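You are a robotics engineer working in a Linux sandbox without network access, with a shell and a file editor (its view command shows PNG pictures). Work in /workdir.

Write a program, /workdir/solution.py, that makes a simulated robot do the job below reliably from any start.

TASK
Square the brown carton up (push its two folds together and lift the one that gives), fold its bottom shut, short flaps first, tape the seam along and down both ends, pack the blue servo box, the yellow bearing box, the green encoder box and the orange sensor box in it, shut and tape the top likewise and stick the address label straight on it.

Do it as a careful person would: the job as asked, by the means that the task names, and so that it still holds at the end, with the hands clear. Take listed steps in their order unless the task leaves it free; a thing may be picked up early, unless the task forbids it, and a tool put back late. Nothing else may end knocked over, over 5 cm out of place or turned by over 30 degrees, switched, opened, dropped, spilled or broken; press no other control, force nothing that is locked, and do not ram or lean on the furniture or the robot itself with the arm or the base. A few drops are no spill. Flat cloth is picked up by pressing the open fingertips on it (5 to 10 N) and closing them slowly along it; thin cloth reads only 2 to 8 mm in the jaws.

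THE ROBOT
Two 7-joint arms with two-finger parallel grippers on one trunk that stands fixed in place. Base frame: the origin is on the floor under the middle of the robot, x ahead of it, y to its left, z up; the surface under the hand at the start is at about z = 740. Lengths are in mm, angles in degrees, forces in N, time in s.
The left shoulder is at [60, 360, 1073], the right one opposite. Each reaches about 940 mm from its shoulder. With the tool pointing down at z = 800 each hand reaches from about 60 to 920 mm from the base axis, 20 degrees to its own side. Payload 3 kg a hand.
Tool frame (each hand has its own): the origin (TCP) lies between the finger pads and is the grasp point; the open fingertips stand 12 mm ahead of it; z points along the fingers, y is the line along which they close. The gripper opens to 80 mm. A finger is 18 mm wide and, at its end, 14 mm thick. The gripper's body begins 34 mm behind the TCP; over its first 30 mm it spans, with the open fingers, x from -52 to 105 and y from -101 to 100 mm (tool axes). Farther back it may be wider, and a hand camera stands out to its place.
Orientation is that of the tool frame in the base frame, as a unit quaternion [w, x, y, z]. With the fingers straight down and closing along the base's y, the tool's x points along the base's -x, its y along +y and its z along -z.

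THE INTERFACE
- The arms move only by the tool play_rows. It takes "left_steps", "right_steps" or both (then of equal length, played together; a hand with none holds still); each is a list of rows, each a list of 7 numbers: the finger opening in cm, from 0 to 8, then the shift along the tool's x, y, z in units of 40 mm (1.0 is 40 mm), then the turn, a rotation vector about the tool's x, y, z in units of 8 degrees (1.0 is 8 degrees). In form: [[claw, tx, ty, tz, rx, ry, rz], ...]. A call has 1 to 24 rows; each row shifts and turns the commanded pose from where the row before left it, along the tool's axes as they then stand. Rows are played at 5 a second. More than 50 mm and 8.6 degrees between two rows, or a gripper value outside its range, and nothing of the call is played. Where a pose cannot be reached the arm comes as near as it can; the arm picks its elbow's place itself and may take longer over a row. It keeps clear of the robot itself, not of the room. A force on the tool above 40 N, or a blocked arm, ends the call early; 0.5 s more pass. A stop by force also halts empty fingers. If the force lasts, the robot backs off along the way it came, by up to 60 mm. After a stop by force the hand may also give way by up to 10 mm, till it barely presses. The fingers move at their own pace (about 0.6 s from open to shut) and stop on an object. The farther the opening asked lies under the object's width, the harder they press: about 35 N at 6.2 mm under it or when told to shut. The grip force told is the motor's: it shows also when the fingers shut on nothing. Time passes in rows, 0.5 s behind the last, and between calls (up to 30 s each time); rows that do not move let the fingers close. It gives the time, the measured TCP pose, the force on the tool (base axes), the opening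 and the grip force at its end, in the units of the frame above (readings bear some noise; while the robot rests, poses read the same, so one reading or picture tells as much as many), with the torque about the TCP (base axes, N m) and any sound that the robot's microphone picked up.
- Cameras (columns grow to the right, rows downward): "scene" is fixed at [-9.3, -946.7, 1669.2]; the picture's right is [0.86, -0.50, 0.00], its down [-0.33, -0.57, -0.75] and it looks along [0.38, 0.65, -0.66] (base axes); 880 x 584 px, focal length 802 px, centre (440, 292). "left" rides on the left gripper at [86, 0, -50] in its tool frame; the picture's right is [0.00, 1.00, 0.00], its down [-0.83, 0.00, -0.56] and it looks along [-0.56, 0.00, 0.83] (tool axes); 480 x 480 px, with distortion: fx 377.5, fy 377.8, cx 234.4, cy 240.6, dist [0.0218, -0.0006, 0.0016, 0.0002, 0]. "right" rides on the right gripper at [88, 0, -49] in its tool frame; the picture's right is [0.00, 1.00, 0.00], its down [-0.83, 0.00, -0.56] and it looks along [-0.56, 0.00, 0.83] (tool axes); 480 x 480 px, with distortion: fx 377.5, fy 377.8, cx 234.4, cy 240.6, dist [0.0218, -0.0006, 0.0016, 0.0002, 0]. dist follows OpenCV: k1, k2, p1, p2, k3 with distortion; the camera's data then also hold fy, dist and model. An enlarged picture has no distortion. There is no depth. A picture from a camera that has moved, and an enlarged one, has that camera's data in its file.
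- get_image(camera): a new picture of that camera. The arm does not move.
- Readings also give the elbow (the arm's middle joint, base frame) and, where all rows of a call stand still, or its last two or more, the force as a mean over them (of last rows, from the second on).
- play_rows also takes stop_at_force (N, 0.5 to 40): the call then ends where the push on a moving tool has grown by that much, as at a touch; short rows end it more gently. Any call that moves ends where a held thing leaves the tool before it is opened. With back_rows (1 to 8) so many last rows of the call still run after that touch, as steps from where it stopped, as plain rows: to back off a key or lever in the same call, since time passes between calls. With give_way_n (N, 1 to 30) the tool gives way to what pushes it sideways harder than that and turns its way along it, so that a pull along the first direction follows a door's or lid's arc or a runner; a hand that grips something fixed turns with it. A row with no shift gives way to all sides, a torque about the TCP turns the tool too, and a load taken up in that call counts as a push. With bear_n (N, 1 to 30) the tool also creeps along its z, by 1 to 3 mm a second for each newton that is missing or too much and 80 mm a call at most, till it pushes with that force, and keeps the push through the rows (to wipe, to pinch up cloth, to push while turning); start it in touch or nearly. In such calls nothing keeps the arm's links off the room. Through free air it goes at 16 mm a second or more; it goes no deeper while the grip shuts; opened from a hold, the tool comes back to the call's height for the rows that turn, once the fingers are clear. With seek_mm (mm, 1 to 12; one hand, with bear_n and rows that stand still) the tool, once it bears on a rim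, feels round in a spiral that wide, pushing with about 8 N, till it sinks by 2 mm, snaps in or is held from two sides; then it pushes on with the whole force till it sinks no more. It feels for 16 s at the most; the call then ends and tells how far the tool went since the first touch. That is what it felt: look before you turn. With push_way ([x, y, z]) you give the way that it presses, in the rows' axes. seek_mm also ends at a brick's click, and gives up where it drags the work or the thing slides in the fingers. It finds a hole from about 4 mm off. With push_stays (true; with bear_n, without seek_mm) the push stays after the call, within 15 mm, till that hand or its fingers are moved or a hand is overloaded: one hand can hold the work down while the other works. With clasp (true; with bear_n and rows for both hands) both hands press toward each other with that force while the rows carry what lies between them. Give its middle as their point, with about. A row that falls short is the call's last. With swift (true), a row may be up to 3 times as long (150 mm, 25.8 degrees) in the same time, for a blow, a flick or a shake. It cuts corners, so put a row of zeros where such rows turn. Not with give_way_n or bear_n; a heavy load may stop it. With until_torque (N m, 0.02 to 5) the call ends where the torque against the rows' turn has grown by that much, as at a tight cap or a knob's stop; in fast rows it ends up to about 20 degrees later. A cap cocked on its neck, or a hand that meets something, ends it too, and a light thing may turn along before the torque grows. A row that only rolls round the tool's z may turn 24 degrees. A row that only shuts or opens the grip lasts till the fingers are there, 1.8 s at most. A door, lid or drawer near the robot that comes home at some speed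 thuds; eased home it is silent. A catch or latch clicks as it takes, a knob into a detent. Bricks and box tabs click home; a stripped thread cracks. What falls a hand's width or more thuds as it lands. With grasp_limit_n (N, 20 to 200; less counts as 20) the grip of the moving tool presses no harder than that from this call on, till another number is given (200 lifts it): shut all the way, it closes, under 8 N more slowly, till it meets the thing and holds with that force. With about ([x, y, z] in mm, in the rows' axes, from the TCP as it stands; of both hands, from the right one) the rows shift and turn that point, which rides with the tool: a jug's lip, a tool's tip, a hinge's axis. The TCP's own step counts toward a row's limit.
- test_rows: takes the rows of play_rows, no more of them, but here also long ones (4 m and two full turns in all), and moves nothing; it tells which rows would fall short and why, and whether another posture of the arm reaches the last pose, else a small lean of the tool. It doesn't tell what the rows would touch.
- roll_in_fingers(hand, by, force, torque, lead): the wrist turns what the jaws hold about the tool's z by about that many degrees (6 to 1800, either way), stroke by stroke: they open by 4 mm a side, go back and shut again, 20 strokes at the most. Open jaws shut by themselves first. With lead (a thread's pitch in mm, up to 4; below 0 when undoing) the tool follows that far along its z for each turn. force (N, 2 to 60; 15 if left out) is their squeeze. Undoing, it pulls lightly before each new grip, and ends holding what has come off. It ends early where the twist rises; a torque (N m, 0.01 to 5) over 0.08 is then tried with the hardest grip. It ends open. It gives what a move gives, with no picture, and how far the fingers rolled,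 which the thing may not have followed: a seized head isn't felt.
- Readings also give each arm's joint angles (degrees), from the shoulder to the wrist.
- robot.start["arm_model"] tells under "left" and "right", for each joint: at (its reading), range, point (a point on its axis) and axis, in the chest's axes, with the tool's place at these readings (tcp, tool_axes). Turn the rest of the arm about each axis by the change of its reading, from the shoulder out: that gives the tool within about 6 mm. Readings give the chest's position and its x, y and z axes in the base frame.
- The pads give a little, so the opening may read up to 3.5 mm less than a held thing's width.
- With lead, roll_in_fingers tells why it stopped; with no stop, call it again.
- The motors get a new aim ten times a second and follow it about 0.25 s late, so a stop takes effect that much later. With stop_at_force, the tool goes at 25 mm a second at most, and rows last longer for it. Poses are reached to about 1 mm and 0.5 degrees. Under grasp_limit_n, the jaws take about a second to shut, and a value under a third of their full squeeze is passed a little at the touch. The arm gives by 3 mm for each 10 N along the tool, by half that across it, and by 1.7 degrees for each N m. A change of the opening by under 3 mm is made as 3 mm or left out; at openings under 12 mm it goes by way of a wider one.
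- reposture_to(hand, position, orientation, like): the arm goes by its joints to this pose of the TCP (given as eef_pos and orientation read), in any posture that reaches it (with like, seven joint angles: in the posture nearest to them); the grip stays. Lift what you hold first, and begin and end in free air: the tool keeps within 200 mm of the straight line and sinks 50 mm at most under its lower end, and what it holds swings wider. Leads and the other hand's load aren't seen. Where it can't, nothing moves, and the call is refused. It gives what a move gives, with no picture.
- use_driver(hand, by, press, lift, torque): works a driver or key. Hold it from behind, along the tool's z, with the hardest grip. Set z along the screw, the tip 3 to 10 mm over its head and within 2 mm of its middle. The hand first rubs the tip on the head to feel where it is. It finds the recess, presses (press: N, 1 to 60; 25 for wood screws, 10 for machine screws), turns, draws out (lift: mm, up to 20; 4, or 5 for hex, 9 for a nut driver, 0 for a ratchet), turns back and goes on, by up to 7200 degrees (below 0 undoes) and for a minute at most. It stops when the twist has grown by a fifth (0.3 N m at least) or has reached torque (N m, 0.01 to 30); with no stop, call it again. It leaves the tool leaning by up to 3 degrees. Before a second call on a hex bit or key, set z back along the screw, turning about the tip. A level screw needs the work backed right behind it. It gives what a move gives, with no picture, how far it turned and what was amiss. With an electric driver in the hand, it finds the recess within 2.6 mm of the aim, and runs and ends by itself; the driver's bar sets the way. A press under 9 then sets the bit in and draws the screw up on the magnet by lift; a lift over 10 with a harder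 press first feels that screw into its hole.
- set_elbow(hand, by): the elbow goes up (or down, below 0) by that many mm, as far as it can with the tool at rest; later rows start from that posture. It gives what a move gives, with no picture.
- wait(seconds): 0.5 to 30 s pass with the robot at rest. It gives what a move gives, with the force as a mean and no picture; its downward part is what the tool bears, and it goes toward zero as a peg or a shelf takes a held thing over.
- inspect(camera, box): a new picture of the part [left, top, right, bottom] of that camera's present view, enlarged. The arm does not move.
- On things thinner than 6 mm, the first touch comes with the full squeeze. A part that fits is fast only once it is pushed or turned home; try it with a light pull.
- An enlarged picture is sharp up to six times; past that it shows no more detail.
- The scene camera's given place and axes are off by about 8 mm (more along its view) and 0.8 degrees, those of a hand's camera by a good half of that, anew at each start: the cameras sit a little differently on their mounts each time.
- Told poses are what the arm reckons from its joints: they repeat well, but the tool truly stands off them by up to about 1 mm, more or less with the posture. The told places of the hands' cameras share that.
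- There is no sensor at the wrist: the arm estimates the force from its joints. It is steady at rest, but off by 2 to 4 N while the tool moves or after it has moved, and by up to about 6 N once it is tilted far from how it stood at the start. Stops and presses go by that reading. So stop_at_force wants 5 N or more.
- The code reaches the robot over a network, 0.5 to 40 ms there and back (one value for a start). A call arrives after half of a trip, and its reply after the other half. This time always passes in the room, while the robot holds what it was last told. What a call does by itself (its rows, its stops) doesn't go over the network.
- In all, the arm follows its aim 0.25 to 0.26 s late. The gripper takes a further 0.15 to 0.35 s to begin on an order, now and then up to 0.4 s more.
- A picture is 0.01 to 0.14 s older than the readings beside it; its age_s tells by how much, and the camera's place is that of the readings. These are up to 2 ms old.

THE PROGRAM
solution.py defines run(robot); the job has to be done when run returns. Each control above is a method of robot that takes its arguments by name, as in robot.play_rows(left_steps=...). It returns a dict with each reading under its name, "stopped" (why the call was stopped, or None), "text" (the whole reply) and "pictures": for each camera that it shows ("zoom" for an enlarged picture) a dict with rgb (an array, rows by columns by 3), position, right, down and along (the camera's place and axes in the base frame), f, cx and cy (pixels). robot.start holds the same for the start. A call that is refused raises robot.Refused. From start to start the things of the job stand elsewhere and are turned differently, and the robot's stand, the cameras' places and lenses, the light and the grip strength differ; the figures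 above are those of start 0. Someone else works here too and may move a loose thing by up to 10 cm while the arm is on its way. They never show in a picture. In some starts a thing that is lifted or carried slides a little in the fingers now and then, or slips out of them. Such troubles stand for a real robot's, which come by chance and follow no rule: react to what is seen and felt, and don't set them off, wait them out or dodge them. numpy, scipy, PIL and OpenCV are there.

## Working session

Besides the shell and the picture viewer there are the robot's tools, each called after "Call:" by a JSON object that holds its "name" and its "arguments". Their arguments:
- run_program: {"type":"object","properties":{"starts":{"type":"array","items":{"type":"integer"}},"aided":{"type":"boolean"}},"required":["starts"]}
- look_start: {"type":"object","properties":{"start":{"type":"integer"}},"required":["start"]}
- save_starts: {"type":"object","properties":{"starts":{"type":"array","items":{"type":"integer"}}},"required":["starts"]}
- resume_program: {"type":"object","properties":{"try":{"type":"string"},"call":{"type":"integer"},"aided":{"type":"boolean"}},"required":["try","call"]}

Start 0 reads:
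clock: 0.0
left_eef_pos: [522.7, 218.1, 1013.9]
left_orientation: [0.0, 0.0, 1.0, 0.0]
left_wrist_force: [0.0, 0.0, 0.0]
left_wrist_torque: [0.0, 0.0, 0.0]
left_opening: 80.0
left_gripper_force: 0.1
left_joint angles: [12.3, -6.8, 4.7, 135.5, 0.7, 51.2, 16.5]
left_elbow: [102.0, 344.0, 1395.8]
right_eef_pos: [558.8, -321.7, 1058.3]
right_orientation: [0.0, 0.001, 1.0, 0.0]
right_wrist_force: [0.0, 0.0, 0.0]
right_wrist_torque: [0.0, 0.0, 0.0]
right_opening: 80.0
right_gripper_force: 0.0
right_joint angles: [1.0, -7.2, 3.3, 128.9, 0.5, 58.3, 4.0]
right_elbow: [101.8, -355.0, 1397.1]
chest position: [0.0, -0.0, 1072.9]
chest axes: [[1.0, 0.0, 0.0], [0.0, 1.0, 0.0], [0.0, 0.0, 1.0]]
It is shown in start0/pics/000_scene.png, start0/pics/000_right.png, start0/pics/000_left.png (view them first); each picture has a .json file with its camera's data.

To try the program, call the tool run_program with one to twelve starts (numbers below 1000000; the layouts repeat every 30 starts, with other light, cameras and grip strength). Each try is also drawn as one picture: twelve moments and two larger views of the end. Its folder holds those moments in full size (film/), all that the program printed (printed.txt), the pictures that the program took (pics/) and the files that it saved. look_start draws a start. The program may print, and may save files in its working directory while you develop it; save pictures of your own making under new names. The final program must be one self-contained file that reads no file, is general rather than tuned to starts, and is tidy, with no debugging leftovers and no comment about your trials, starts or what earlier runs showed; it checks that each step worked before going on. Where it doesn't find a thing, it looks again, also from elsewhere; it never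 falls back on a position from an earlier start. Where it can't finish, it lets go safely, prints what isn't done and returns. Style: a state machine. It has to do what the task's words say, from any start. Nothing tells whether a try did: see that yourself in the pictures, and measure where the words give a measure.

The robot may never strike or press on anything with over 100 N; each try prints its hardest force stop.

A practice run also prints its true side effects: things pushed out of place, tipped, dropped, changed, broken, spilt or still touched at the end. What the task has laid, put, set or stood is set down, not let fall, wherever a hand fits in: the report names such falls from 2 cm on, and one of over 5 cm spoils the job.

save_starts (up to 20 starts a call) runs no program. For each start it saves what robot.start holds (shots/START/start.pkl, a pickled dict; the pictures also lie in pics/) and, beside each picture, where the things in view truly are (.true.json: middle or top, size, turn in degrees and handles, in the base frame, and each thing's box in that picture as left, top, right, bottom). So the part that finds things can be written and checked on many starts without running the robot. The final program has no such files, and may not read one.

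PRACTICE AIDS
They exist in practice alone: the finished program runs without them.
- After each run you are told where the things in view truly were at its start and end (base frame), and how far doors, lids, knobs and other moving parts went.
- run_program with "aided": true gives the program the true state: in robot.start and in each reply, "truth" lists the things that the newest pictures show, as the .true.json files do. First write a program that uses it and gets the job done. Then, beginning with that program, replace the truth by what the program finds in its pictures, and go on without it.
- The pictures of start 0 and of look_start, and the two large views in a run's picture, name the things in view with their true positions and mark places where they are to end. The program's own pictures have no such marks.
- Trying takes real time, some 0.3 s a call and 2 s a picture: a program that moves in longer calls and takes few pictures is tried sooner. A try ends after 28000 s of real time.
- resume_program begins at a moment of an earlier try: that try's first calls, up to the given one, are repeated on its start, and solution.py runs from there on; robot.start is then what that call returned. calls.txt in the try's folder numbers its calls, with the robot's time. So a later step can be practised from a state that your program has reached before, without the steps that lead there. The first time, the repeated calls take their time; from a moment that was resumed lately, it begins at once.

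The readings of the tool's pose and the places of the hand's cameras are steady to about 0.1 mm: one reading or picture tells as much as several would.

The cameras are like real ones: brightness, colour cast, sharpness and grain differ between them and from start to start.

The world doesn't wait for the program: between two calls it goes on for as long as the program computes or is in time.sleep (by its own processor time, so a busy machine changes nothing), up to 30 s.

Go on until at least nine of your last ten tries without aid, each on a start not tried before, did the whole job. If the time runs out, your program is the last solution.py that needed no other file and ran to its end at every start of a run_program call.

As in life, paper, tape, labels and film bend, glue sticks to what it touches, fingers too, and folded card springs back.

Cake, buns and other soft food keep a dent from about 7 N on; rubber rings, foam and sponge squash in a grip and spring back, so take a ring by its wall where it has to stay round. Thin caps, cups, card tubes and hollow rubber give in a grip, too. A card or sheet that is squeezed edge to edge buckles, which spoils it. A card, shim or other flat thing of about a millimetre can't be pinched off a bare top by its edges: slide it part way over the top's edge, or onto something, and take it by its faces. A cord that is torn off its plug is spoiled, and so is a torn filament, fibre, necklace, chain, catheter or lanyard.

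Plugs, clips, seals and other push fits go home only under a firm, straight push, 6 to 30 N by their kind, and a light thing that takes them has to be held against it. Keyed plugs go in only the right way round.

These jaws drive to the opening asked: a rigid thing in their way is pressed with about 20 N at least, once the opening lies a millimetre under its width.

```bash
cd /workdir; ls -laR . | head -50; nproc; free -g; python3 -c "import cv2, scipy, numpy; print(cv2.__version__, scipy.__version__, numpy.__version__)"; cat start0/pics/*.json
```

```text
.:
total 16
drwxr-xr-x  4 agent agent 4096 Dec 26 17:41 .
drwxr-xr-x 22 root  root  4096 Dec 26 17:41 ..
drwxr-xr-x  2 agent agent 4096 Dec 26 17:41 pics
drwxr-xr-x  3 agent agent 4096 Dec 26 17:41 start0

./pics:
total 8
drwxr-xr-x 2 agent agent 4096 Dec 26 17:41 .
drwxr-xr-x 4 agent agent 4096 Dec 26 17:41 ..

./start0:
total 12
drwxr-xr-x 3 agent agent 4096 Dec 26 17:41 .
drwxr-xr-x 4 agent agent 4096 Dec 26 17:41 ..
drwxr-xr-x 2 agent agent 4096 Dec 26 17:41 pics

./start0/pics:
total 1364
drwxr-xr-x 2 agent agent   4096 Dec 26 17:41 .
drwxr-xr-x 3 agent agent   4096 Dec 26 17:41 ..
-rw-r--r-- 1 agent agent    271 Jan  1  1970 000_left.json
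-rw-r--r-- 1 agent agent 335357 Jan  1  1970 000_left.png
-rw-r--r-- 1 agent agent    274 Jan  1  1970 000_right.json
-rw-r--r-- 1 agent agent 266505 Jan  1  1970 000_right.png
-rw-r--r-- 1 agent agent    195 Jan  1  1970 000_scene.json
-rw-r--r-- 1 agent agent 766123 Jan  1  1970 000_scene.png
2
               total        used        free      shared  buff/cache   available
Mem:               3           0           3           0           0           3
Swap:              0           0           0
4.12.0 1.16.1 2.3.5
{"position": [436.4, 217.2, 1064.0], "right": [-0.0004, 1.0, -0.0002], "down": [0.8259, 0.0005, 0.5639], "along": [0.5639, 0.0001, -0.8259], "f": 377.5, "cx": 234.4, "cy": 240.6, "fy": 377.8, "dist": [0.0218, -0.0006, 0.0016, 0.0002, 0], "model": "radial", "age_s": 0.03}{"position": [469.6, -322.4, 1107.1], "right": [0.0002, 1.0, -0.0002], "down": [0.8265, -0.0001, 0.5629], "along": [0.5629, -0.0002, -0.8265], "f": 377.5, "cx": 234.4, "cy": 240.6, "fy": 377.8, "dist": [0.0218, -0.0006, 0.0016, 0.0002, 0], "model": "radial", "age_s": 0.027}{"position": [-9.3, -946.7, 1669.2], "right": [0.8633, -0.5047, 0.0], "down": [-0.3328, -0.5693, -0.7518], "along": [0.3794, 0.649, -0.6594], "f": 802.3, "cx": 440.0, "cy": 292.0, "age_s": 0.043}
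```

View /workdir/start0/pics/000_scene.png

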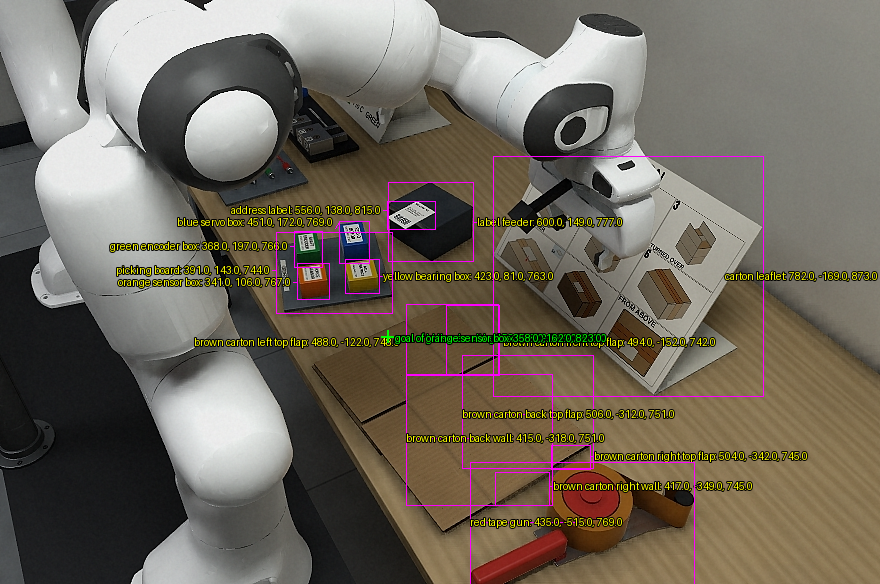

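View /workdir/start0/pics/000_left.png

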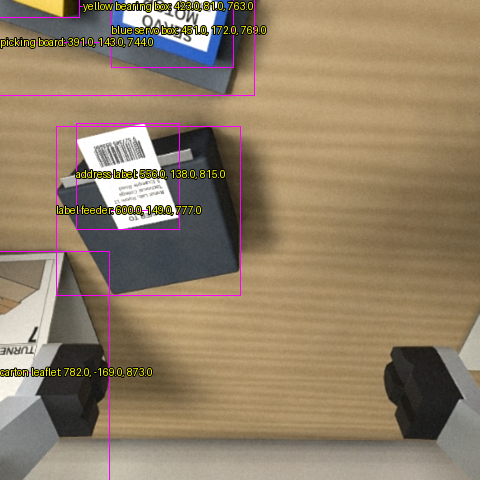

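View /workdir/start0/pics/000_right.png

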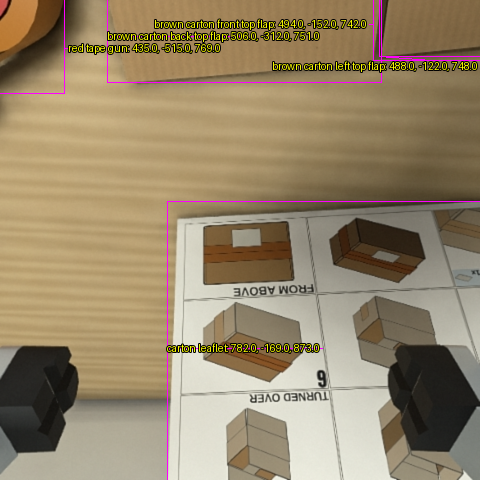

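Call:
{"name": "save_starts", "arguments": {"starts": [0,1,2,3,4,5,6,7,8,9,10,11,12,13,14,15,16,17,18,19]}}

```text
shots/0: start.pkl, pics/000_scene.true.json, pics/000_right.true.json, pics/000_left.true.json
shots/1: start.pkl, pics/000_scene.true.json, pics/000_right.true.json, pics/000_left.true.json
shots/2: start.pkl, pics/000_scene.true.json, pics/000_right.true.json, pics/000_left.true.json
shots/3: start.pkl, pics/000_scene.true.json, pics/000_right.true.json, pics/000_left.true.json
shots/4: start.pkl, pics/000_scene.true.json, pics/000_right.true.json, pics/000_left.true.json
shots/5: start.pkl, pics/000_scene.true.json, pics/000_right.true.json, pics/000_left.true.json
shots/6: start.pkl, pics/000_scene.true.json, pics/000_right.true.json, pics/000_left.true.json
shots/7: start.pkl, pics/000_scene.true.json, pics/000_right.true.json, pics/000_left.true.json
shots/8: start.pkl, pics/000_scene.true.json, pics/000_right.true.json, pics/000_left.true.json
shots/9: start.pkl, pics/000_scene.true.json, pics/000_right.true.json, pics/000_left.true.json
shots/10: start.pkl, pics/000_scene.true.json, pics/000_right.true.json, pics/000_left.true.json
shots/11: start.pkl, pics/000_scene.true.json, pics/000_right.true.json, pics/000_left.true.json
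shots/12: start.pkl, pics/000_scene.true.json, pics/000_right.true.json, pics/000_left.true.json
shots/13: start.pkl, pics/000_scene.true.json, pics/000_right.true.json, pics/000_left.true.json
shots/14: start.pkl, pics/000_scene.true.json, pics/000_right.true.json, pics/000_left.true.json
shots/15: start.pkl, pics/000_scene.true.json, pics/000_right.true.json, pics/000_left.true.json
shots/16: start.pkl, pics/000_scene.true.json, pics/000_right.true.json, pics/000_left.true.json
shots/17: start.pkl, pics/000_scene.true.json, pics/000_right.true.json, pics/000_left.true.json
shots/18: start.pkl, pics/000_scene.true.json, pics/000_right.true.json, pics/000_left.true.json
shots/19: start.pkl, pics/000_scene.true.json, pics/000_right.true.json, pics/000_left.true.json
```

```bash
cd /workdir; ls shots/0 shots/0/pics; python3 -c "
import json
d=json.load(open('shots/0/pics/000_scene.true.json'))
print(type(d))
for x in (d if isinstance(d,list) else d.items()): print(x)
"; python3 -c "
import pickle
d=pickle.load(open('shots/0/start.pkl','rb'))
for k,v in d.items():
    if k!='pictures': print(k,':',v)
for k,v in d['pictures'].items(): print(k,{a:(b if a!='rgb' else b.shape) for a,b in v.items()})
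"
```

```text
shots/0:
pics
start.pkl

shots/0/pics:
000_left.json
000_left.png
000_left.true.json
000_right.json
000_right.png
000_right.true.json
000_scene.json
000_scene.png
000_scene.true.json
<class 'dict'>
('time_s', 0.0)
('things', [{'name': 'blue servo box', 'centre': [451.0, 172.0, 769.0], 'size': [70.0, 45.0, 40.0], 'yaw': -107.0, 'tilt': 0, 'foot_top_z': [749.0, 789.0], 'box': [339, 221, 369, 263]}, {'name': 'brown carton inside', 'top': [358.0, -162.0, 823.0], 'size': [208.0, 148.0], 'yaw': -86.0}, {'name': 'yellow bearing box', 'centre': [423.0, 81.0, 763.0], 'size': [52.0, 52.0, 28.0], 'yaw': -107.0, 'tilt': 0, 'foot_top_z': [749.0, 777.0], 'box': [345, 259, 379, 293]}, {'name': 'green encoder box', 'centre': [368.0, 197.0, 766.0], 'size': [62.0, 42.0, 34.0], 'yaw': -107.0, 'tilt': 0, 'foot_top_z': [749.0, 783.0], 'box': [294, 231, 322, 267]}, {'name': 'orange sensor box', 'centre': [341.0, 106.0, 767.0], 'size': [48.0, 48.0, 36.0], 'yaw': -107.0, 'tilt': 0, 'foot_top_z': [749.0, 785.0], 'box': [297, 263, 329, 299]}, {'name': 'address label', 'centre': [556.0, 138.0, 815.0], 'size': [50.0, 75.0, 0.0], 'yaw': -76.0, 'tilt': 0, 'foot_top_z': [815.0, 816.0], 'box': [387, 201, 435, 229]}, {'name': 'label feeder', 'centre': [600.0, 149.0, 777.0], 'size': [120.0, 118.0, 75.0], 'yaw': -76.0, 'tilt': 0, 'foot_top_z': [740.0, 815.0], 'box': [388, 182, 473, 261]}, {'name': 'picking board', 'centre': [391.0, 143.0, 744.0], 'size': [190.0, 190.0, 9.0], 'yaw': -107.0, 'tilt': 0, 'foot_top_z': [740.0, 749.0], 'box': [276, 232, 392, 313]}, {'name': 'brown carton back top flap', 'centre': [506.0, -312.0, 751.0], 'handles': [[538.0, -309.0, 751.0]], 'moves': 'turns', 'axis': [-0.08, 1.0, 0.0], 'pivot': [465.0, -315.0, 751.0], 'now': 0.0, 'shut_open': [90.0, 0.0], 'box': [462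, 355, 593, 468]}, {'name': 'brown carton right top flap', 'centre': [504.0, -342.0, 745.0], 'handles': [[537.0, -339.0, 745.0]], 'moves': 'turns', 'axis': [0.08, -1.0, 0.03], 'pivot': [464.0, -345.0, 745.0], 'now': -0.0, 'shut_open': [90.0, 0.0], 'box': [551, 445, 590, 469]}, {'name': 'brown carton back wall', 'centre': [415.0, -318.0, 751.0], 'moves': 'turns', 'axis': [-1.0, -0.08, 0.0], 'pivot': [423.0, -428.0, 749.0], 'now': 178.0, 'shut_open': [90.0, 0.0], 'box': [406, 374, 552, 505]}, {'name': 'brown carton right wall', 'centre': [417.0, -349.0, 745.0], 'moves': 'turns', 'axis': [-1.0, -0.08, 0.0], 'pivot': [411.0, -269.0, 743.0], 'now': 2.0, 'shut_open': [90.0, 0.0], 'box': [495, 472, 549, 505]}, {'name': 'carton leaflet', 'centre': [782.0, -169.0, 873.0], 'size': [420.0, 193.0, 265.0], 'yaw': -86.0, 'tilt': 0, 'foot_top_z': [740.0, 1005.0], 'box': [493, 156, 763, 396]}, {'name': 'red tape gun', 'centre': [435.0, -515.0, 769.0], 'size': [307.0, 125.0, 58.0], 'yaw': -2.0, 'tilt': 0, 'foot_top_z': [740.0, 798.0], 'handles': [[341.0, -529.0, 769.0]], 'box': [470, 462, 694, 584]}, {'name': 'brown carton front top flap', 'centre': [494.0, -152.0, 742.0], 'handles': [[526.0, -150.0, 742.0]], 'moves': 'turns', 'axis': [0.08, -1.0, 0.0], 'pivot': [453.0, -155.0, 742.0], 'now': 0.0, 'shut_open': [90.0, 0.0], 'box': [446, 305, 499, 375]}, {'name': 'brown carton left top flap', 'centre': [488.0, -122.0, 748.0], 'handles': [[520.0, -120.0, 748.0]], 'moves': 'turns', 'axis': [-0.08, 1.0, -0.03], 'pivot': [447.0, -125.0, 748.0], 'now': 0.0, 'shut_open': [90.0, 0.0], 'box': [406, 304, 498, 375]}])
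stopped : None
text : clock: 0.0
left_eef_pos: [522.7, 218.1, 1013.9]
left_orientation: [0.0, 0.0, 1.0, 0.0]
left_wrist_force: [0.0, 0.0, 0.0]
left_wrist_torque: [0.0, 0.0, 0.0]
left_opening: 80.0
left_gripper_force: 0.1
left_joint angles: [12.3, -6.8, 4.7, 135.5, 0.7, 51.2, 16.5]
left_elbow: [102.0, 344.0, 1395.8]
right_eef_pos: [558.8, -321.7, 1058.3]
right_orientation: [0.0, 0.001, 1.0, 0.0]
right_wrist_force: [0.0, 0.0, 0.0]
right_wrist_torque: [0.0, 0.0, 0.0]
right_opening: 80.0
right_gripper_force: 0.0
right_joint angles: [1.0, -7.2, 3.3, 128.9, 0.5, 58.3, 4.0]
right_elbow: [101.8, -355.0, 1397.1]
chest position: [0.0, -0.0, 1072.9]
chest axes: [[1.0, 0.0, 0.0], [0.0, 1.0, 0.0], [0.0, 0.0, 1.0]]
clock : 0.0
left_eef_pos : [522.7, 218.1, 1013.9]
left_orientation : [0.0, 0.0, 1.0, 0.0]
left_wrist_force : [0.0, 0.0, 0.0]
left_wrist_torque : [0.0, 0.0, 0.0]
left_opening : 80.0
left_gripper_force : 0.1
left_joint angles : [12.3, -6.8, 4.7, 135.5, 0.7, 51.2, 16.5]
left_elbow : [102.0, 344.0, 1395.8]
right_eef_pos : [558.8, -321.7, 1058.3]
right_orientation : [0.0, 0.001, 1.0, 0.0]
right_wrist_force : [0.0, 0.0, 0.0]
right_wrist_torque : [0.0, 0.0, 0.0]
right_opening : 80.0
right_gripper_force : 0.0
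right_joint angles : [1.0, -7.2, 3.3, 128.9, 0.5, 58.3, 4.0]
right_elbow : [101.8, -355.0, 1397.1]
chest position : [0.0, -0.0, 1072.9]
chest axes : [[1.0, 0.0, 0.0], [0.0, 1.0, 0.0], [0.0, 0.0, 1.0]]
arm_model : {'left': {'at': [12.3, -6.77, 4.71, 135.48, 0.67, 51.22, 16.54], 'range': [[-164.0, 164.0], [-99.0, 99.0], [-164.0, 164.0], [6.0, 174.0], [-164.0, 164.0], [-33.0, 179.0], [-209.0, 119.0]], 'point': [[60.0, 360.0, 0.0], [60.0, 360.0, 0.0], [23.6, 367.9, 313.8], [102.0, 343.9, 323.5], [438.3, 243.1, 147.5], [438.3, 243.1, 147.5], [522.7, 218.0, 40.6]], 'axis': [[0.0, 0.0, -1.0], [0.213, 0.9771, 0.0], [0.1151, -0.0251, -0.993], [0.2919, 0.9564, 0.0097], [-0.7478, 0.2219, 0.6258], [0.2849, 0.9586, 0.0006], [-0.0008, -0.0003, 1.0]], 'slides': [False, False, False, False, False, False, False], 'tcp': [522.8, 218.1, -59.4], 'tool_axes': [[-1.0, 0.0002, -0.0008], [0.0002, 1.0, 0.0003], [0.0008, 0.0003, -1.0]]}, 'right': {'at': [0.95, -7.21, 3.33, 128.9, 0.51, 58.31, 4.04], 'range': [[-164.0, 164.0], [-99.0, 99.0], [-164.0, 164.0], [6.0, 174.0], [-164.0, 164.0], [-33.0, 179.0], [-209.0, 119.0]], 'point': [[60.0, -360.0, 0.0], [60.0, -360.0, 0.0], [20.4, -360.7, 313.5], [102.0, -354.5, 323.8], [471.1, -328.0, 192.2], [471.1, -328.0, 192.2], [558.8, -321.9, 85.2]], 'axis': [[0.0, 0.0, 1.0], [-0.0166, 0.9999, 0.0], [-0.1254, -0.0021, 0.9921], [-0.0742, 0.9972, -0.0073], [0.8487, 0.0593, -0.5256], [-0.0695, 0.9976, 0.0003], [-0.0004, 0.0003, -1.0]], 'slides': [False, False, False, False, False, False, False], 'tcp': [558.8, -321.8, -14.8], 'tool_axes': [[-1.0, 0.001, 0.0004], [0.001, 1.0, 0.0003], [-0.0004, 0.0003, -1.0]]}}
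scene {'position': array([  -9.3, -946.7, 1669.2]), 'right': array([ 0.8633, -0.5047,  0.    ]), 'down': array([-0.3328, -0.5693, -0.7518]), 'along': array([ 0.3794,  0.649 , -0.6594]), 'f': 802.3, 'cx': 440.0, 'cy': 292.0, 'age_s': 0.043, 'rgb': (584, 880, 3)}
right {'position': array([ 469.6, -322.4, 1107.1]), 'right': array([ 2.e-04,  1.e+00, -2.e-04]), 'down': array([ 8.265e-01, -1.000e-04,  5.629e-01]), 'along': array([ 5.629e-01, -2.000e-04, -8.265e-01]), 'f': 377.5, 'cx': 234.4, 'cy': 240.6, 'fy': 377.8, 'dist': array([ 0.0218, -0.0006,  0.0016,  0.0002,  0.    ]), 'model': 'radial', 'age_s': 0.027, 'rgb': (480, 480, 3)}
left {'position': array([ 436.4,  217.2, 1064. ]), 'right': array([-4.e-04,  1.e+00, -2.e-04]), 'down': array([8.259e-01, 5.000e-04, 5.639e-01]), 'along': array([ 5.639e-01,  1.000e-04, -8.259e-01]), 'f': 377.5, 'cx': 234.4, 'cy': 240.6, 'fy': 377.8, 'dist': array([ 0.0218, -0.0006,  0.0016,  0.0002,  0.    ]), 'model': 'radial', 'age_s': 0.03, 'rgb': (480, 480, 3)}
```

Call:
{"name": "save_starts", "arguments": {"starts": [20,21,22,23,24,25,26,27,28,29]}}

```text
shots/20: start.pkl, pics/000_scene.true.json, pics/000_right.true.json, pics/000_left.true.json
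shots/21: start.pkl, pics/000_scene.true.json, pics/000_right.true.json, pics/000_left.true.json
shots/22: start.pkl, pics/000_scene.true.json, pics/000_right.true.json, pics/000_left.true.json
shots/23: start.pkl, pics/000_scene.true.json, pics/000_right.true.json, pics/000_left.true.json
shots/24: start.pkl, pics/000_scene.true.json, pics/000_right.true.json, pics/000_left.true.json
shots/25: start.pkl, pics/000_scene.true.json, pics/000_right.true.json, pics/000_left.true.json
shots/26: start.pkl, pics/000_scene.true.json, pics/000_right.true.json, pics/000_left.true.json
shots/27: start.pkl, pics/000_scene.true.json, pics/000_right.true.json, pics/000_left.true.json
shots/28: start.pkl, pics/000_scene.true.json, pics/000_right.true.json, pics/000_left.true.json
shots/29: start.pkl, pics/000_scene.true.json, pics/000_right.true.json, pics/000_left.true.json
```

```bash
cd /workdir; cat > tab.py <<'E'
import json,pickle
for s in range(30):
    th={}
    for c in ('scene','left','right'):
        for t in json.load(open(f'shots/{s}/pics/000_{c}.true.json'))['things']: th[t['name']]=t
    d=pickle.load(open(f'shots/{s}/start.pkl','rb'))
    print('==',s,d['left_eef_pos'],d['right_eef_pos'],d['chest position'],d['scene']['position'] if 'scene' in d else d['pictures']['scene']['position'])
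    for n,t in sorted(th.items()):
        print('   ',n,t.get('centre',t.get('top')),t.get('size',''),t.get('yaw',''),t.get('pivot',''),t.get('now',''),t.get('handles',''))
E
python3 tab.py > tab.txt; head -120 tab.txt; python3 - <<'E'
from PIL import Image
import pickle
for k in range(3):
    im=Image.new('RGB',(440*4,292*3))
    for i in range(10):
        s=k*10+i
        d=pickle.load(open(f'/workdir/shots/{s}/start.pkl','rb'))
        im.paste(Image.fromarray(d['pictures']['scene']['rgb']).resize((440,292)),((i%4)*440,(i//4)*292))
    im.save(f'/workdir/m{k}.png')
E
```

```text
== 0 [522.7, 218.1, 1013.9] [558.8, -321.7, 1058.3] [0.0, -0.0, 1072.9] [  -9.3 -946.7 1669.2]
    address label [556.0, 138.0, 815.0] [50.0, 75.0, 0.0] -76.0   
    blue servo box [451.0, 172.0, 769.0] [70.0, 45.0, 40.0] -107.0   
    brown carton back top flap [506.0, -312.0, 751.0]   [465.0, -315.0, 751.0] 0.0 [[538.0, -309.0, 751.0]]
    brown carton back wall [415.0, -318.0, 751.0]   [423.0, -428.0, 749.0] 178.0 
    brown carton front top flap [494.0, -152.0, 742.0]   [453.0, -155.0, 742.0] 0.0 [[526.0, -150.0, 742.0]]
    brown carton inside [358.0, -162.0, 823.0] [208.0, 148.0] -86.0   
    brown carton left top flap [488.0, -122.0, 748.0]   [447.0, -125.0, 748.0] 0.0 [[520.0, -120.0, 748.0]]
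    brown carton right top flap [504.0, -342.0, 745.0]   [464.0, -345.0, 745.0] -0.0 [[537.0, -339.0, 745.0]]
    brown carton right wall [417.0, -349.0, 745.0]   [411.0, -269.0, 743.0] 2.0 
    carton leaflet [782.0, -169.0, 873.0] [420.0, 193.0, 265.0] -86.0   
    green encoder box [368.0, 197.0, 766.0] [62.0, 42.0, 34.0] -107.0   
    label feeder [600.0, 149.0, 777.0] [120.0, 118.0, 75.0] -76.0   
    orange sensor box [341.0, 106.0, 767.0] [48.0, 48.0, 36.0] -107.0   
    picking board [391.0, 143.0, 744.0] [190.0, 190.0, 9.0] -107.0   
    red tape gun [435.0, -515.0, 769.0] [307.0, 125.0, 58.0] -2.0   [[341.0, -529.0, 769.0]]
    yellow bearing box [423.0, 81.0, 763.0] [52.0, 52.0, 28.0] -107.0   
== 1 [591.3, 201.4, 1075.2] [584.3, -280.5, 1027.6] [-0.0, 0.1, 1073.0] [ 290.4 -718.1 1469. ]
    address label [578.0, 95.0, 815.0] [50.0, 75.0, 0.0] -78.0   
    blue servo box [455.0, 186.0, 769.0] [70.0, 45.0, 40.0] -109.0   
    brown carton back top flap [461.0, -299.0, 751.0]   [424.0, -284.0, 751.0] 0.0 [[491.0, -311.0, 751.0]]
    brown carton back wall [377.0, -265.0, 751.0]   [336.0, -368.0, 749.0] 178.0 
    brown carton front top flap [520.0, -151.0, 742.0]   [483.0, -135.0, 742.0] 0.0 [[550.0, -162.0, 742.0]]
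    brown carton inside [394.0, -100.0, 823.0] [208.0, 148.0] -112.0   
    brown carton left top flap [528.0, -121.0, 748.0]   [490.0, -106.0, 748.0] 0.0 [[558.0, -133.0, 748.0]]
    brown carton left wall [447.0, -89.0, 748.0]   [417.0, -163.0, 749.0] 2.0 
    brown carton right top flap [447.0, -326.0, 745.0]   [409.0, -311.0, 745.0] -0.0 [[477.0, -338.0, 745.0]]
    brown carton right wall [365.0, -294.0, 745.0]   [395.0, -219.0, 743.0] 2.0 
    carton leaflet [759.0, -204.0, 873.0] [420.0, 193.0, 265.0] -88.0   
    green encoder box [374.0, 214.0, 766.0] [62.0, 42.0, 34.0] -109.0   
    label feeder [623.0, 104.0, 777.0] [120.0, 118.0, 75.0] -78.0   
    orange sensor box [343.0, 124.0, 767.0] [48.0, 48.0, 36.0] -109.0   
    red tape gun [425.0, -512.0, 769.0] [307.0, 125.0, 58.0] 3.0   [[333.0, -534.0, 769.0]]
    yellow bearing box [424.0, 96.0, 763.0] [52.0, 52.0, 28.0] -109.0   
== 2 [532.4, 246.0, 995.3] [490.9, -177.4, 1063.7] [0.0, 0.0, 1073.2] [ -20.2 -676.2 1408.5]
    address label [558.0, 108.0, 815.0] [50.0, 75.0, 0.0] -100.0   
    blue servo box [434.0, 182.0, 769.0] [70.0, 45.0, 40.0] -94.0   
    brown carton back top flap [480.0, -284.0, 751.0]   [440.0, -276.0, 751.0] 0.0 [[511.0, -290.0, 751.0]]
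    brown carton back wall [390.0, -265.0, 751.0]   [368.0, -373.0, 749.0] 178.0 
    brown carton front top flap [512.0, -127.0, 742.0]   [472.0, -119.0, 742.0] 0.0 [[543.0, -134.0, 742.0]]
    brown carton inside [379.0, -100.0, 823.0] [208.0, 148.0] -102.0   
    brown carton left top flap [514.0, -97.0, 748.0]   [474.0, -89.0, 748.0] 0.0 [[546.0, -103.0, 748.0]]
    brown carton left wall [428.0, -79.0, 748.0]   [412.0, -158.0, 749.0] 2.0 
    brown carton right top flap [470.0, -312.0, 745.0]   [430.0, -304.0, 745.0] -0.0 [[501.0, -319.0, 745.0]]
    carton leaflet [753.0, -222.0, 873.0] [420.0, 193.0, 265.0] -101.0   
    green encoder box [348.0, 189.0, 766.0] [62.0, 42.0, 34.0] -94.0   
    label feeder [603.0, 100.0, 777.0] [120.0, 118.0, 75.0] -100.0   
    orange sensor box [341.0, 94.0, 767.0] [48.0, 48.0, 36.0] -94.0   
    picking board [383.0, 141.0, 744.0] [190.0, 190.0, 9.0] -94.0   
    red hose plug [447.0, 492.0, 756.0] [15.0, 15.0, 40.0] 0.0   
    yellow bearing box [427.0, 88.0, 763.0] [52.0, 52.0, 28.0] -94.0   
== 3 [604.0, 151.1, 1084.2] [496.2, -282.9, 1005.8] [-0.1, 0.1, 1073.1] [  103.7 -1093.6  1581.9]
    address label [533.0, 117.0, 815.0] [50.0, 75.0, 0.0] -97.0   
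    blue servo box [427.0, 158.0, 769.0] [70.0, 45.0, 40.0] -92.0   
    brown carton back bottom flap [417.0, -315.0, 751.0]   [457.0, -305.0, 751.0] 0.0 [[394.0, -357.0, 751.0]]
    brown carton back top flap [594.0, -270.0, 751.0]   [555.0, -280.0, 751.0] 0.0 [[626.0, -263.0, 751.0]]
    brown carton back wall [506.0, -292.0, 751.0]   [532.0, -399.0, 749.0] 178.0 
    brown carton front bottom flap [378.0, -160.0, 742.0]   [418.0, -150.0, 742.0] 0.0 [[338.0, -133.0, 742.0]]
    brown carton front top flap [556.0, -115.0, 742.0]   [516.0, -125.0, 742.0] 0.0 [[587.0, -107.0, 742.0]]
    brown carton inside [424.0, -148.0, 823.0] [208.0, 148.0] -76.0   
    brown carton left wall [460.0, -108.0, 748.0]   [479.0, -186.0, 749.0] 2.0 
    brown carton right bottom flap [428.0, -343.0, 745.0]   [468.0, -333.0, 745.0] -0.0 [[391.0, -326.0, 744.0]]
    brown carton right top flap [598.0, -301.0, 745.0]   [558.0, -310.0, 745.0] -0.0 [[629.0, -293.0, 745.0]]
    brown carton right wall [513.0, -322.0, 745.0]   [494.0, -244.0, 743.0] 2.0 
    green encoder box [341.0, 162.0, 766.0] [62.0, 42.0, 34.0] -92.0   
    label feeder [578.0, 112.0, 777.0] [120.0, 118.0, 75.0] -97.0   
    orange sensor box [338.0, 67.0, 767.0] [48.0, 48.0, 36.0] -92.0   
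    yellow bearing box [423.0, 63.0, 763.0] [52.0, 52.0, 28.0] -92.0   
== 4 [516.5, 210.4, 999.4] [484.2, -228.4, 1023.0] [-0.0, 0.1, 1073.0] [ 310.4 -777.7 1435.9]
    address label [549.0, 120.0, 815.0] [50.0, 75.0, 0.0] -112.0   
    blue servo box [421.0, 180.0, 769.0] [70.0, 45.0, 40.0] -83.0   
    brown carton back bottom flap [279.0, -257.0, 751.0]   [319.0, -265.0, 751.0] 0.0 [[240.0, -285.0, 751.0]]
    brown carton back top flap [458.0, -295.0, 751.0]   [418.0, -287.0, 751.0] 0.0 [[489.0, -302.0, 751.0]]
    brown carton back wall [368.0, -276.0, 751.0]   [345.0, -384.0, 749.0] 178.0 
    brown carton front top flap [491.0, -139.0, 742.0]   [451.0, -130.0, 742.0] 0.0 [[523.0, -146.0, 742.0]]
    brown carton inside [358.0, -110.0, 823.0] [208.0, 148.0] -102.0   
    brown carton left top flap [494.0, -109.0, 748.0]   [454.0, -100.0, 748.0] 0.0 [[525.0, -116.0, 748.0]]
    brown carton left wall [408.0, -90.0, 748.0]   [391.0, -169.0, 749.0] 2.0 
    brown carton right top flap [447.0, -324.0, 745.0]   [408.0, -315.0, 745.0] -0.0 [[479.0, -331.0, 745.0]]
    brown carton right wall [362.0, -306.0, 745.0]   [379.0, -227.0, 743.0] 2.0 
    green encoder box [336.0, 169.0, 766.0] [62.0, 42.0, 34.0] -83.0   
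    label feeder [591.0, 103.0, 777.0] [120.0, 118.0, 75.0] -112.0   
    orange sensor box [348.0, 75.0, 767.0] [48.0, 48.0, 36.0] -83.0   
    picking board [379.0, 129.0, 744.0] [190.0, 190.0, 9.0] -83.0   
    yellow bearing box [433.0, 86.0, 763.0] [52.0, 52.0, 28.0] -83.0   
== 5 [572.9, 235.8, 1081.5] [513.4, -212.4, 1024.3] [0.1, 0.0, 1073.0] [ 185.4 -751.5 1439. ]
    address label [583.0, 156.0, 815.0] [50.0, 75.0, 0.0] -111.0   
    blue servo box [415.0, 184.0, 769.0] [70.0, 45.0, 40.0] -88.0   
    brown carton back bottom flap [386.0, -301.0, 751.0]   [425.0, -288.0, 751.0] 0.0 [[366.0, -344.0, 751.0]]
    brown carton back top flap [561.0, -246.0, 751.0]   [522.0, -258.0, 751.0] -0.0 [[591.0, -237.0, 751.0]]
    brown carton back wall [473.0, -273.0, 751.0]   [506.0, -378.0, 749.0] 178.0 
    brown carton front top flap [513.0, -94.0, 742.0]   [474.0, -106.0, 742.0] 0.0 [[544.0, -84.0, 742.0]]
    brown carton inside [383.0, -134.0, 823.0] [208.0, 148.0] -73.0   
    brown carton left top flap [500.0, -66.0, 748.0]   [462.0, -78.0, 748.0] 0.0 [[531.0, -56.0, 748.0]]
    brown carton left wall [417.0, -92.0, 748.0]   [441.0, -168.0, 749.0] 2.0 
    brown carton right bottom flap [399.0, -328.0, 745.0]   [438.0, -316.0, 745.0] -0.0 [[360.0, -313.0, 744.0]]
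    brown carton right top flap [566.0, -276.0, 745.0]   [527.0, -288.0, 745.0] -0.0 [[597.0, -267.0, 745.0]]
    brown carton right wall [482.0, -302.0, 745.0]   [459.0, -226.0, 743.0] 2.0 
    carton leaflet [733.0, -203.0, 873.0] [420.0, 193.0, 265.0] -94.0   
    green encoder box [329.0, 181.0, 766.0] [62.0, 42.0, 34.0] -88.0   
    orange sensor box [331.0, 86.0, 767.0] [48.0, 48.0, 36.0] -88.0   
    yellow bearing box [417.0, 89.0, 763.0] [52.0, 52.0, 28.0] -88.0   
== 6 [583.8, 195.3, 1072.1] [538.1, -325.4, 1023.4] [0.0, -0.0, 1073.0] [  40.7 -658.8 1491.3]
    address label [529.0, 131.0, 815.0] [50.0, 75.0, 0.0] -106.0   
    blue servo box [423.0, 151.0, 769.0] [70.0, 45.0, 40.0] -94.0   
    brown carton back top flap [456.0, -350.0, 751.0]   [416.0, -344.0, 751.0] 0.0 [[488.0, -355.0, 751.0]]
    brown carton back wall [366.0, -336.0, 751.0]   [348.0, -444.0, 749.0] 178.0 
    brown carton front top flap [481.0, -192.0, 742.0]   [441.0, -186.0, 742.0] 0.0 [[513.0, -197.0, 742.0]]
    brown carton inside [347.0, -171.0, 823.0] [208.0, 148.0] -99.0   
    brown carton left top flap [482.0, -162.0, 748.0]   [442.0, -156.0, 748.0] 0.0 [[514.0, -167.0, 748.0]]
    brown carton left wall [396.0, -148.0, 748.0]   [383.0, -227.0, 749.0] 2.0 
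    brown carton right top flap [447.0, -379.0, 745.0]   [407.0, -373.0, 745.0] -0.0 [[479.0, -384.0, 745.0]]
    brown carton right wall [361.0, -366.0, 745.0]   [374.0, -287.0, 743.0] 2.0 
    carton leaflet [770.0, -220.0, 873.0] [420.0, 193.0, 265.0] -83.0   
    green encoder box [338.0, 157.0, 766.0] [62.0, 42.0, 34.0] -94.0   
    label feeder [573.0, 119.0, 777.0] [120.0, 118.0, 75.0] -106.0   
    orange sensor box [330.0, 63.0, 767.0] [48.0, 48.0, 36.0] -94.0   
    red tape gun [436.0, -563.0, 769.0] [307.0, 125.0, 58.0] 21.0   [[355.0, -613.0, 769.0]]
    yellow bearing box [416.0, 56.0, 763.0] [52.0, 52.0, 28.0] -94.0   
== 7 [557.0, 244.7, 1071.5] [490.2, -293.2, 1013.6] [0.0, -0.1, 1073.0] [  65.   547.3 1399.5]
```

View /workdir/m0.png

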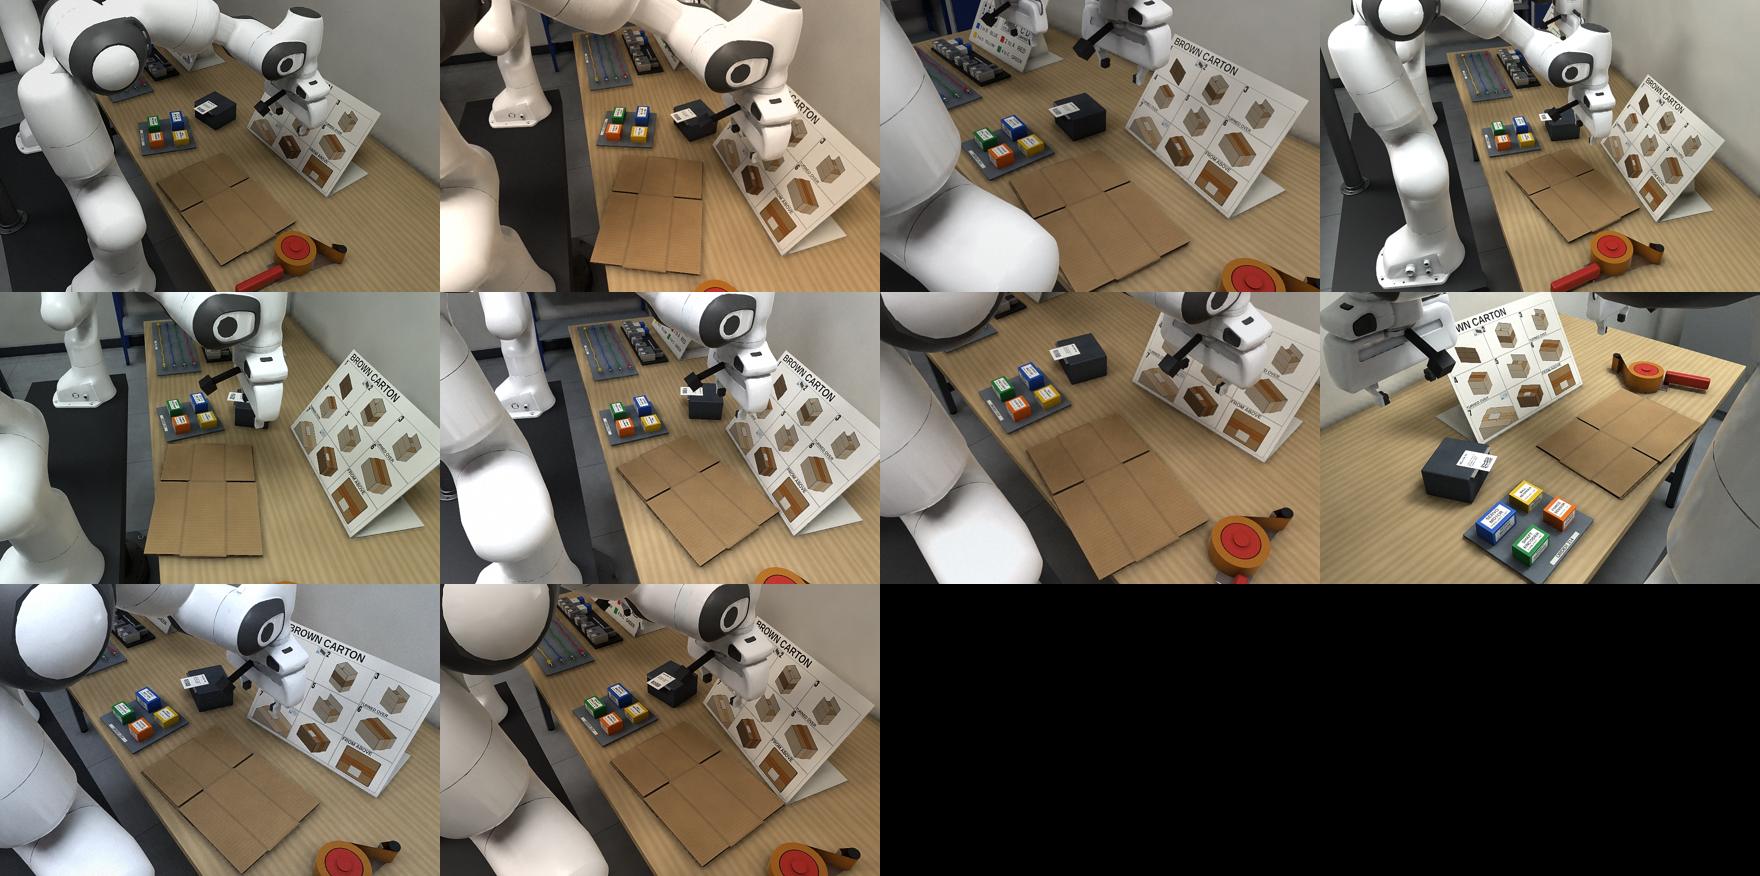

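```bash
cd /workdir; cat > tab2.py <<'E'
import json,pickle
names=set()
for s in range(30):
    th={}
    for c in ('scene','left','right'):
        for t in json.load(open(f'shots/{s}/pics/000_{c}.true.json'))['things']: th[t['name']]=t
    names|=set(th)
    def f(n):
        t=th.get(n)
        if not t: return '%16s'%'-'
        c=t.get('centre',t.get('top'))
        return '%4d %4d %4d |'%(c[0],c[1],t.get('yaw',0))
    print('%2d'%s,*[f(n) for n in ['brown carton inside','red tape gun','picking board','blue servo box','label feeder','carton leaflet']])
print(names)
E
python3 tab2.py
```

```text
 0  358 -162  -86 |  435 -515   -2 |  391  143 -107 |  451  172 -107 |  600  149  -76 |  782 -169  -86 |
 1  394 -100 -112 |  425 -512    3 |                -  455  186 -109 |  623  104  -78 |  759 -204  -88 |
 2  379 -100 -102 |                -  383  141  -94 |  434  182  -94 |  603  100 -100 |  753 -222 -101 |
 3  424 -148  -76 |                -                -  427  158  -92 |  578  112  -97 |                -
 4  358 -110 -102 |                -  379  129  -83 |  421  180  -83 |  591  103 -112 |                -
 5  383 -134  -73 |                -                -  415  184  -88 |                -  733 -203  -94 |
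 6  347 -171  -99 |  436 -563   21 |                -  423  151  -94 |  573  119 -106 |  770 -220  -83 |
 7  364 -157  -97 |  439 -541   16 |                -  447  189  -89 |  610  131  -68 |  737 -201  -96 |
 8  369 -138  -84 |                -                -  415  177  -86 |  590  105 -107 |  757 -229  -80 |
 9  397 -125  -85 |                -  396  134  -86 |  440  183  -86 |  602  136  -76 |  721 -183  -98 |
10  438 -123  -90 |                -                -  441  177 -103 |  581  144  -93 |  766 -191  -91 |
11  338 -120  -76 |                -  384  159  -99 |  438  195  -99 |  616  110 -105 |  771 -208  -94 |
12  389 -130 -109 |                -  377  108  -87 |  423  156  -87 |  585  136  -80 |  741 -187  -88 |
13  352 -102  -82 |                -  385  144  -97 |  438  183  -97 |  589  125  -73 |  725 -206  -74 |
14  422  -86 -104 |                -  397  140  -95 |  449  181  -95 |  619  130  -78 |  758 -180  -88 |
15  385 -119  -90 |                -                -  444  180  -89 |  584  143  -79 |  743 -173  -73 |
16  392 -145  -98 |                -  376  107  -91 |  424  152  -91 |  566   81  -80 |                -
17  360 -139  -88 |                -                -  438  165 -103 |  613   95  -83 |                -
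18  413 -123 -103 |                -                -  425  162  -83 |  597  134  -59 |  732 -191  -84 |
19  336 -177  -79 |                -                -  452  161 -107 |  628  130  -98 |                -
20  380 -154  -63 |  453 -515   -8 |  385  145  -87 |  430  193  -87 |  585  122 -123 |  758 -236  -85 |
21  371 -152  -65 |                -                -  424  182  -83 |  624  135  -91 |  741 -174  -77 |
22  446 -135 -114 |                -  387  145  -84 |  430  195  -84 |  570   97  -93 |  773 -215  -92 |
23  424 -122  -96 |  458 -512    3 |                -  420  179  -84 |  563  111  -96 |  745 -212  -89 |
24  406 -133 -100 |                -  376  131  -80 |  416  183  -80 |  605  126 -101 |  794 -182  -88 |
25  376 -114 -106 |                -  397  131 -104 |  454  164 -104 |  620  112  -85 |  788 -193  -96 |
26  394 -157  -77 |                -  389  112  -77 |  426  167  -77 |  627  133  -76 |  735 -181  -80 |
27  399 -107  -77 |                -                -  443  193 -101 |  588  127  -87 |  720 -189  -85 |
28  370 -119  -82 |                -                -  435  170  -94 |  577  109 -100 |                -
29  366 -135  -89 |                -                -  439  174  -98 |  593  100  -77 |  756 -238 -101 |
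{'yellow bearing box', 'label feeder', 'address label', 'blue servo box', 'green encoder box', 'red hose plug', 'brown carton front bottom flap', 'brown carton right top flap', 'brown carton right wall', 'carton leaflet', 'brown carton front top flap', 'brown carton left top flap', 'brown carton inside', 'brown carton back top flap', 'red tape gun', 'brown carton back wall', 'brown carton right bottom flap', 'brown carton left wall', 'picking board', 'orange sensor box', 'brown carton left bottom flap', 'green hose plug', 'brown carton', 'brown carton back bottom flap'}
```

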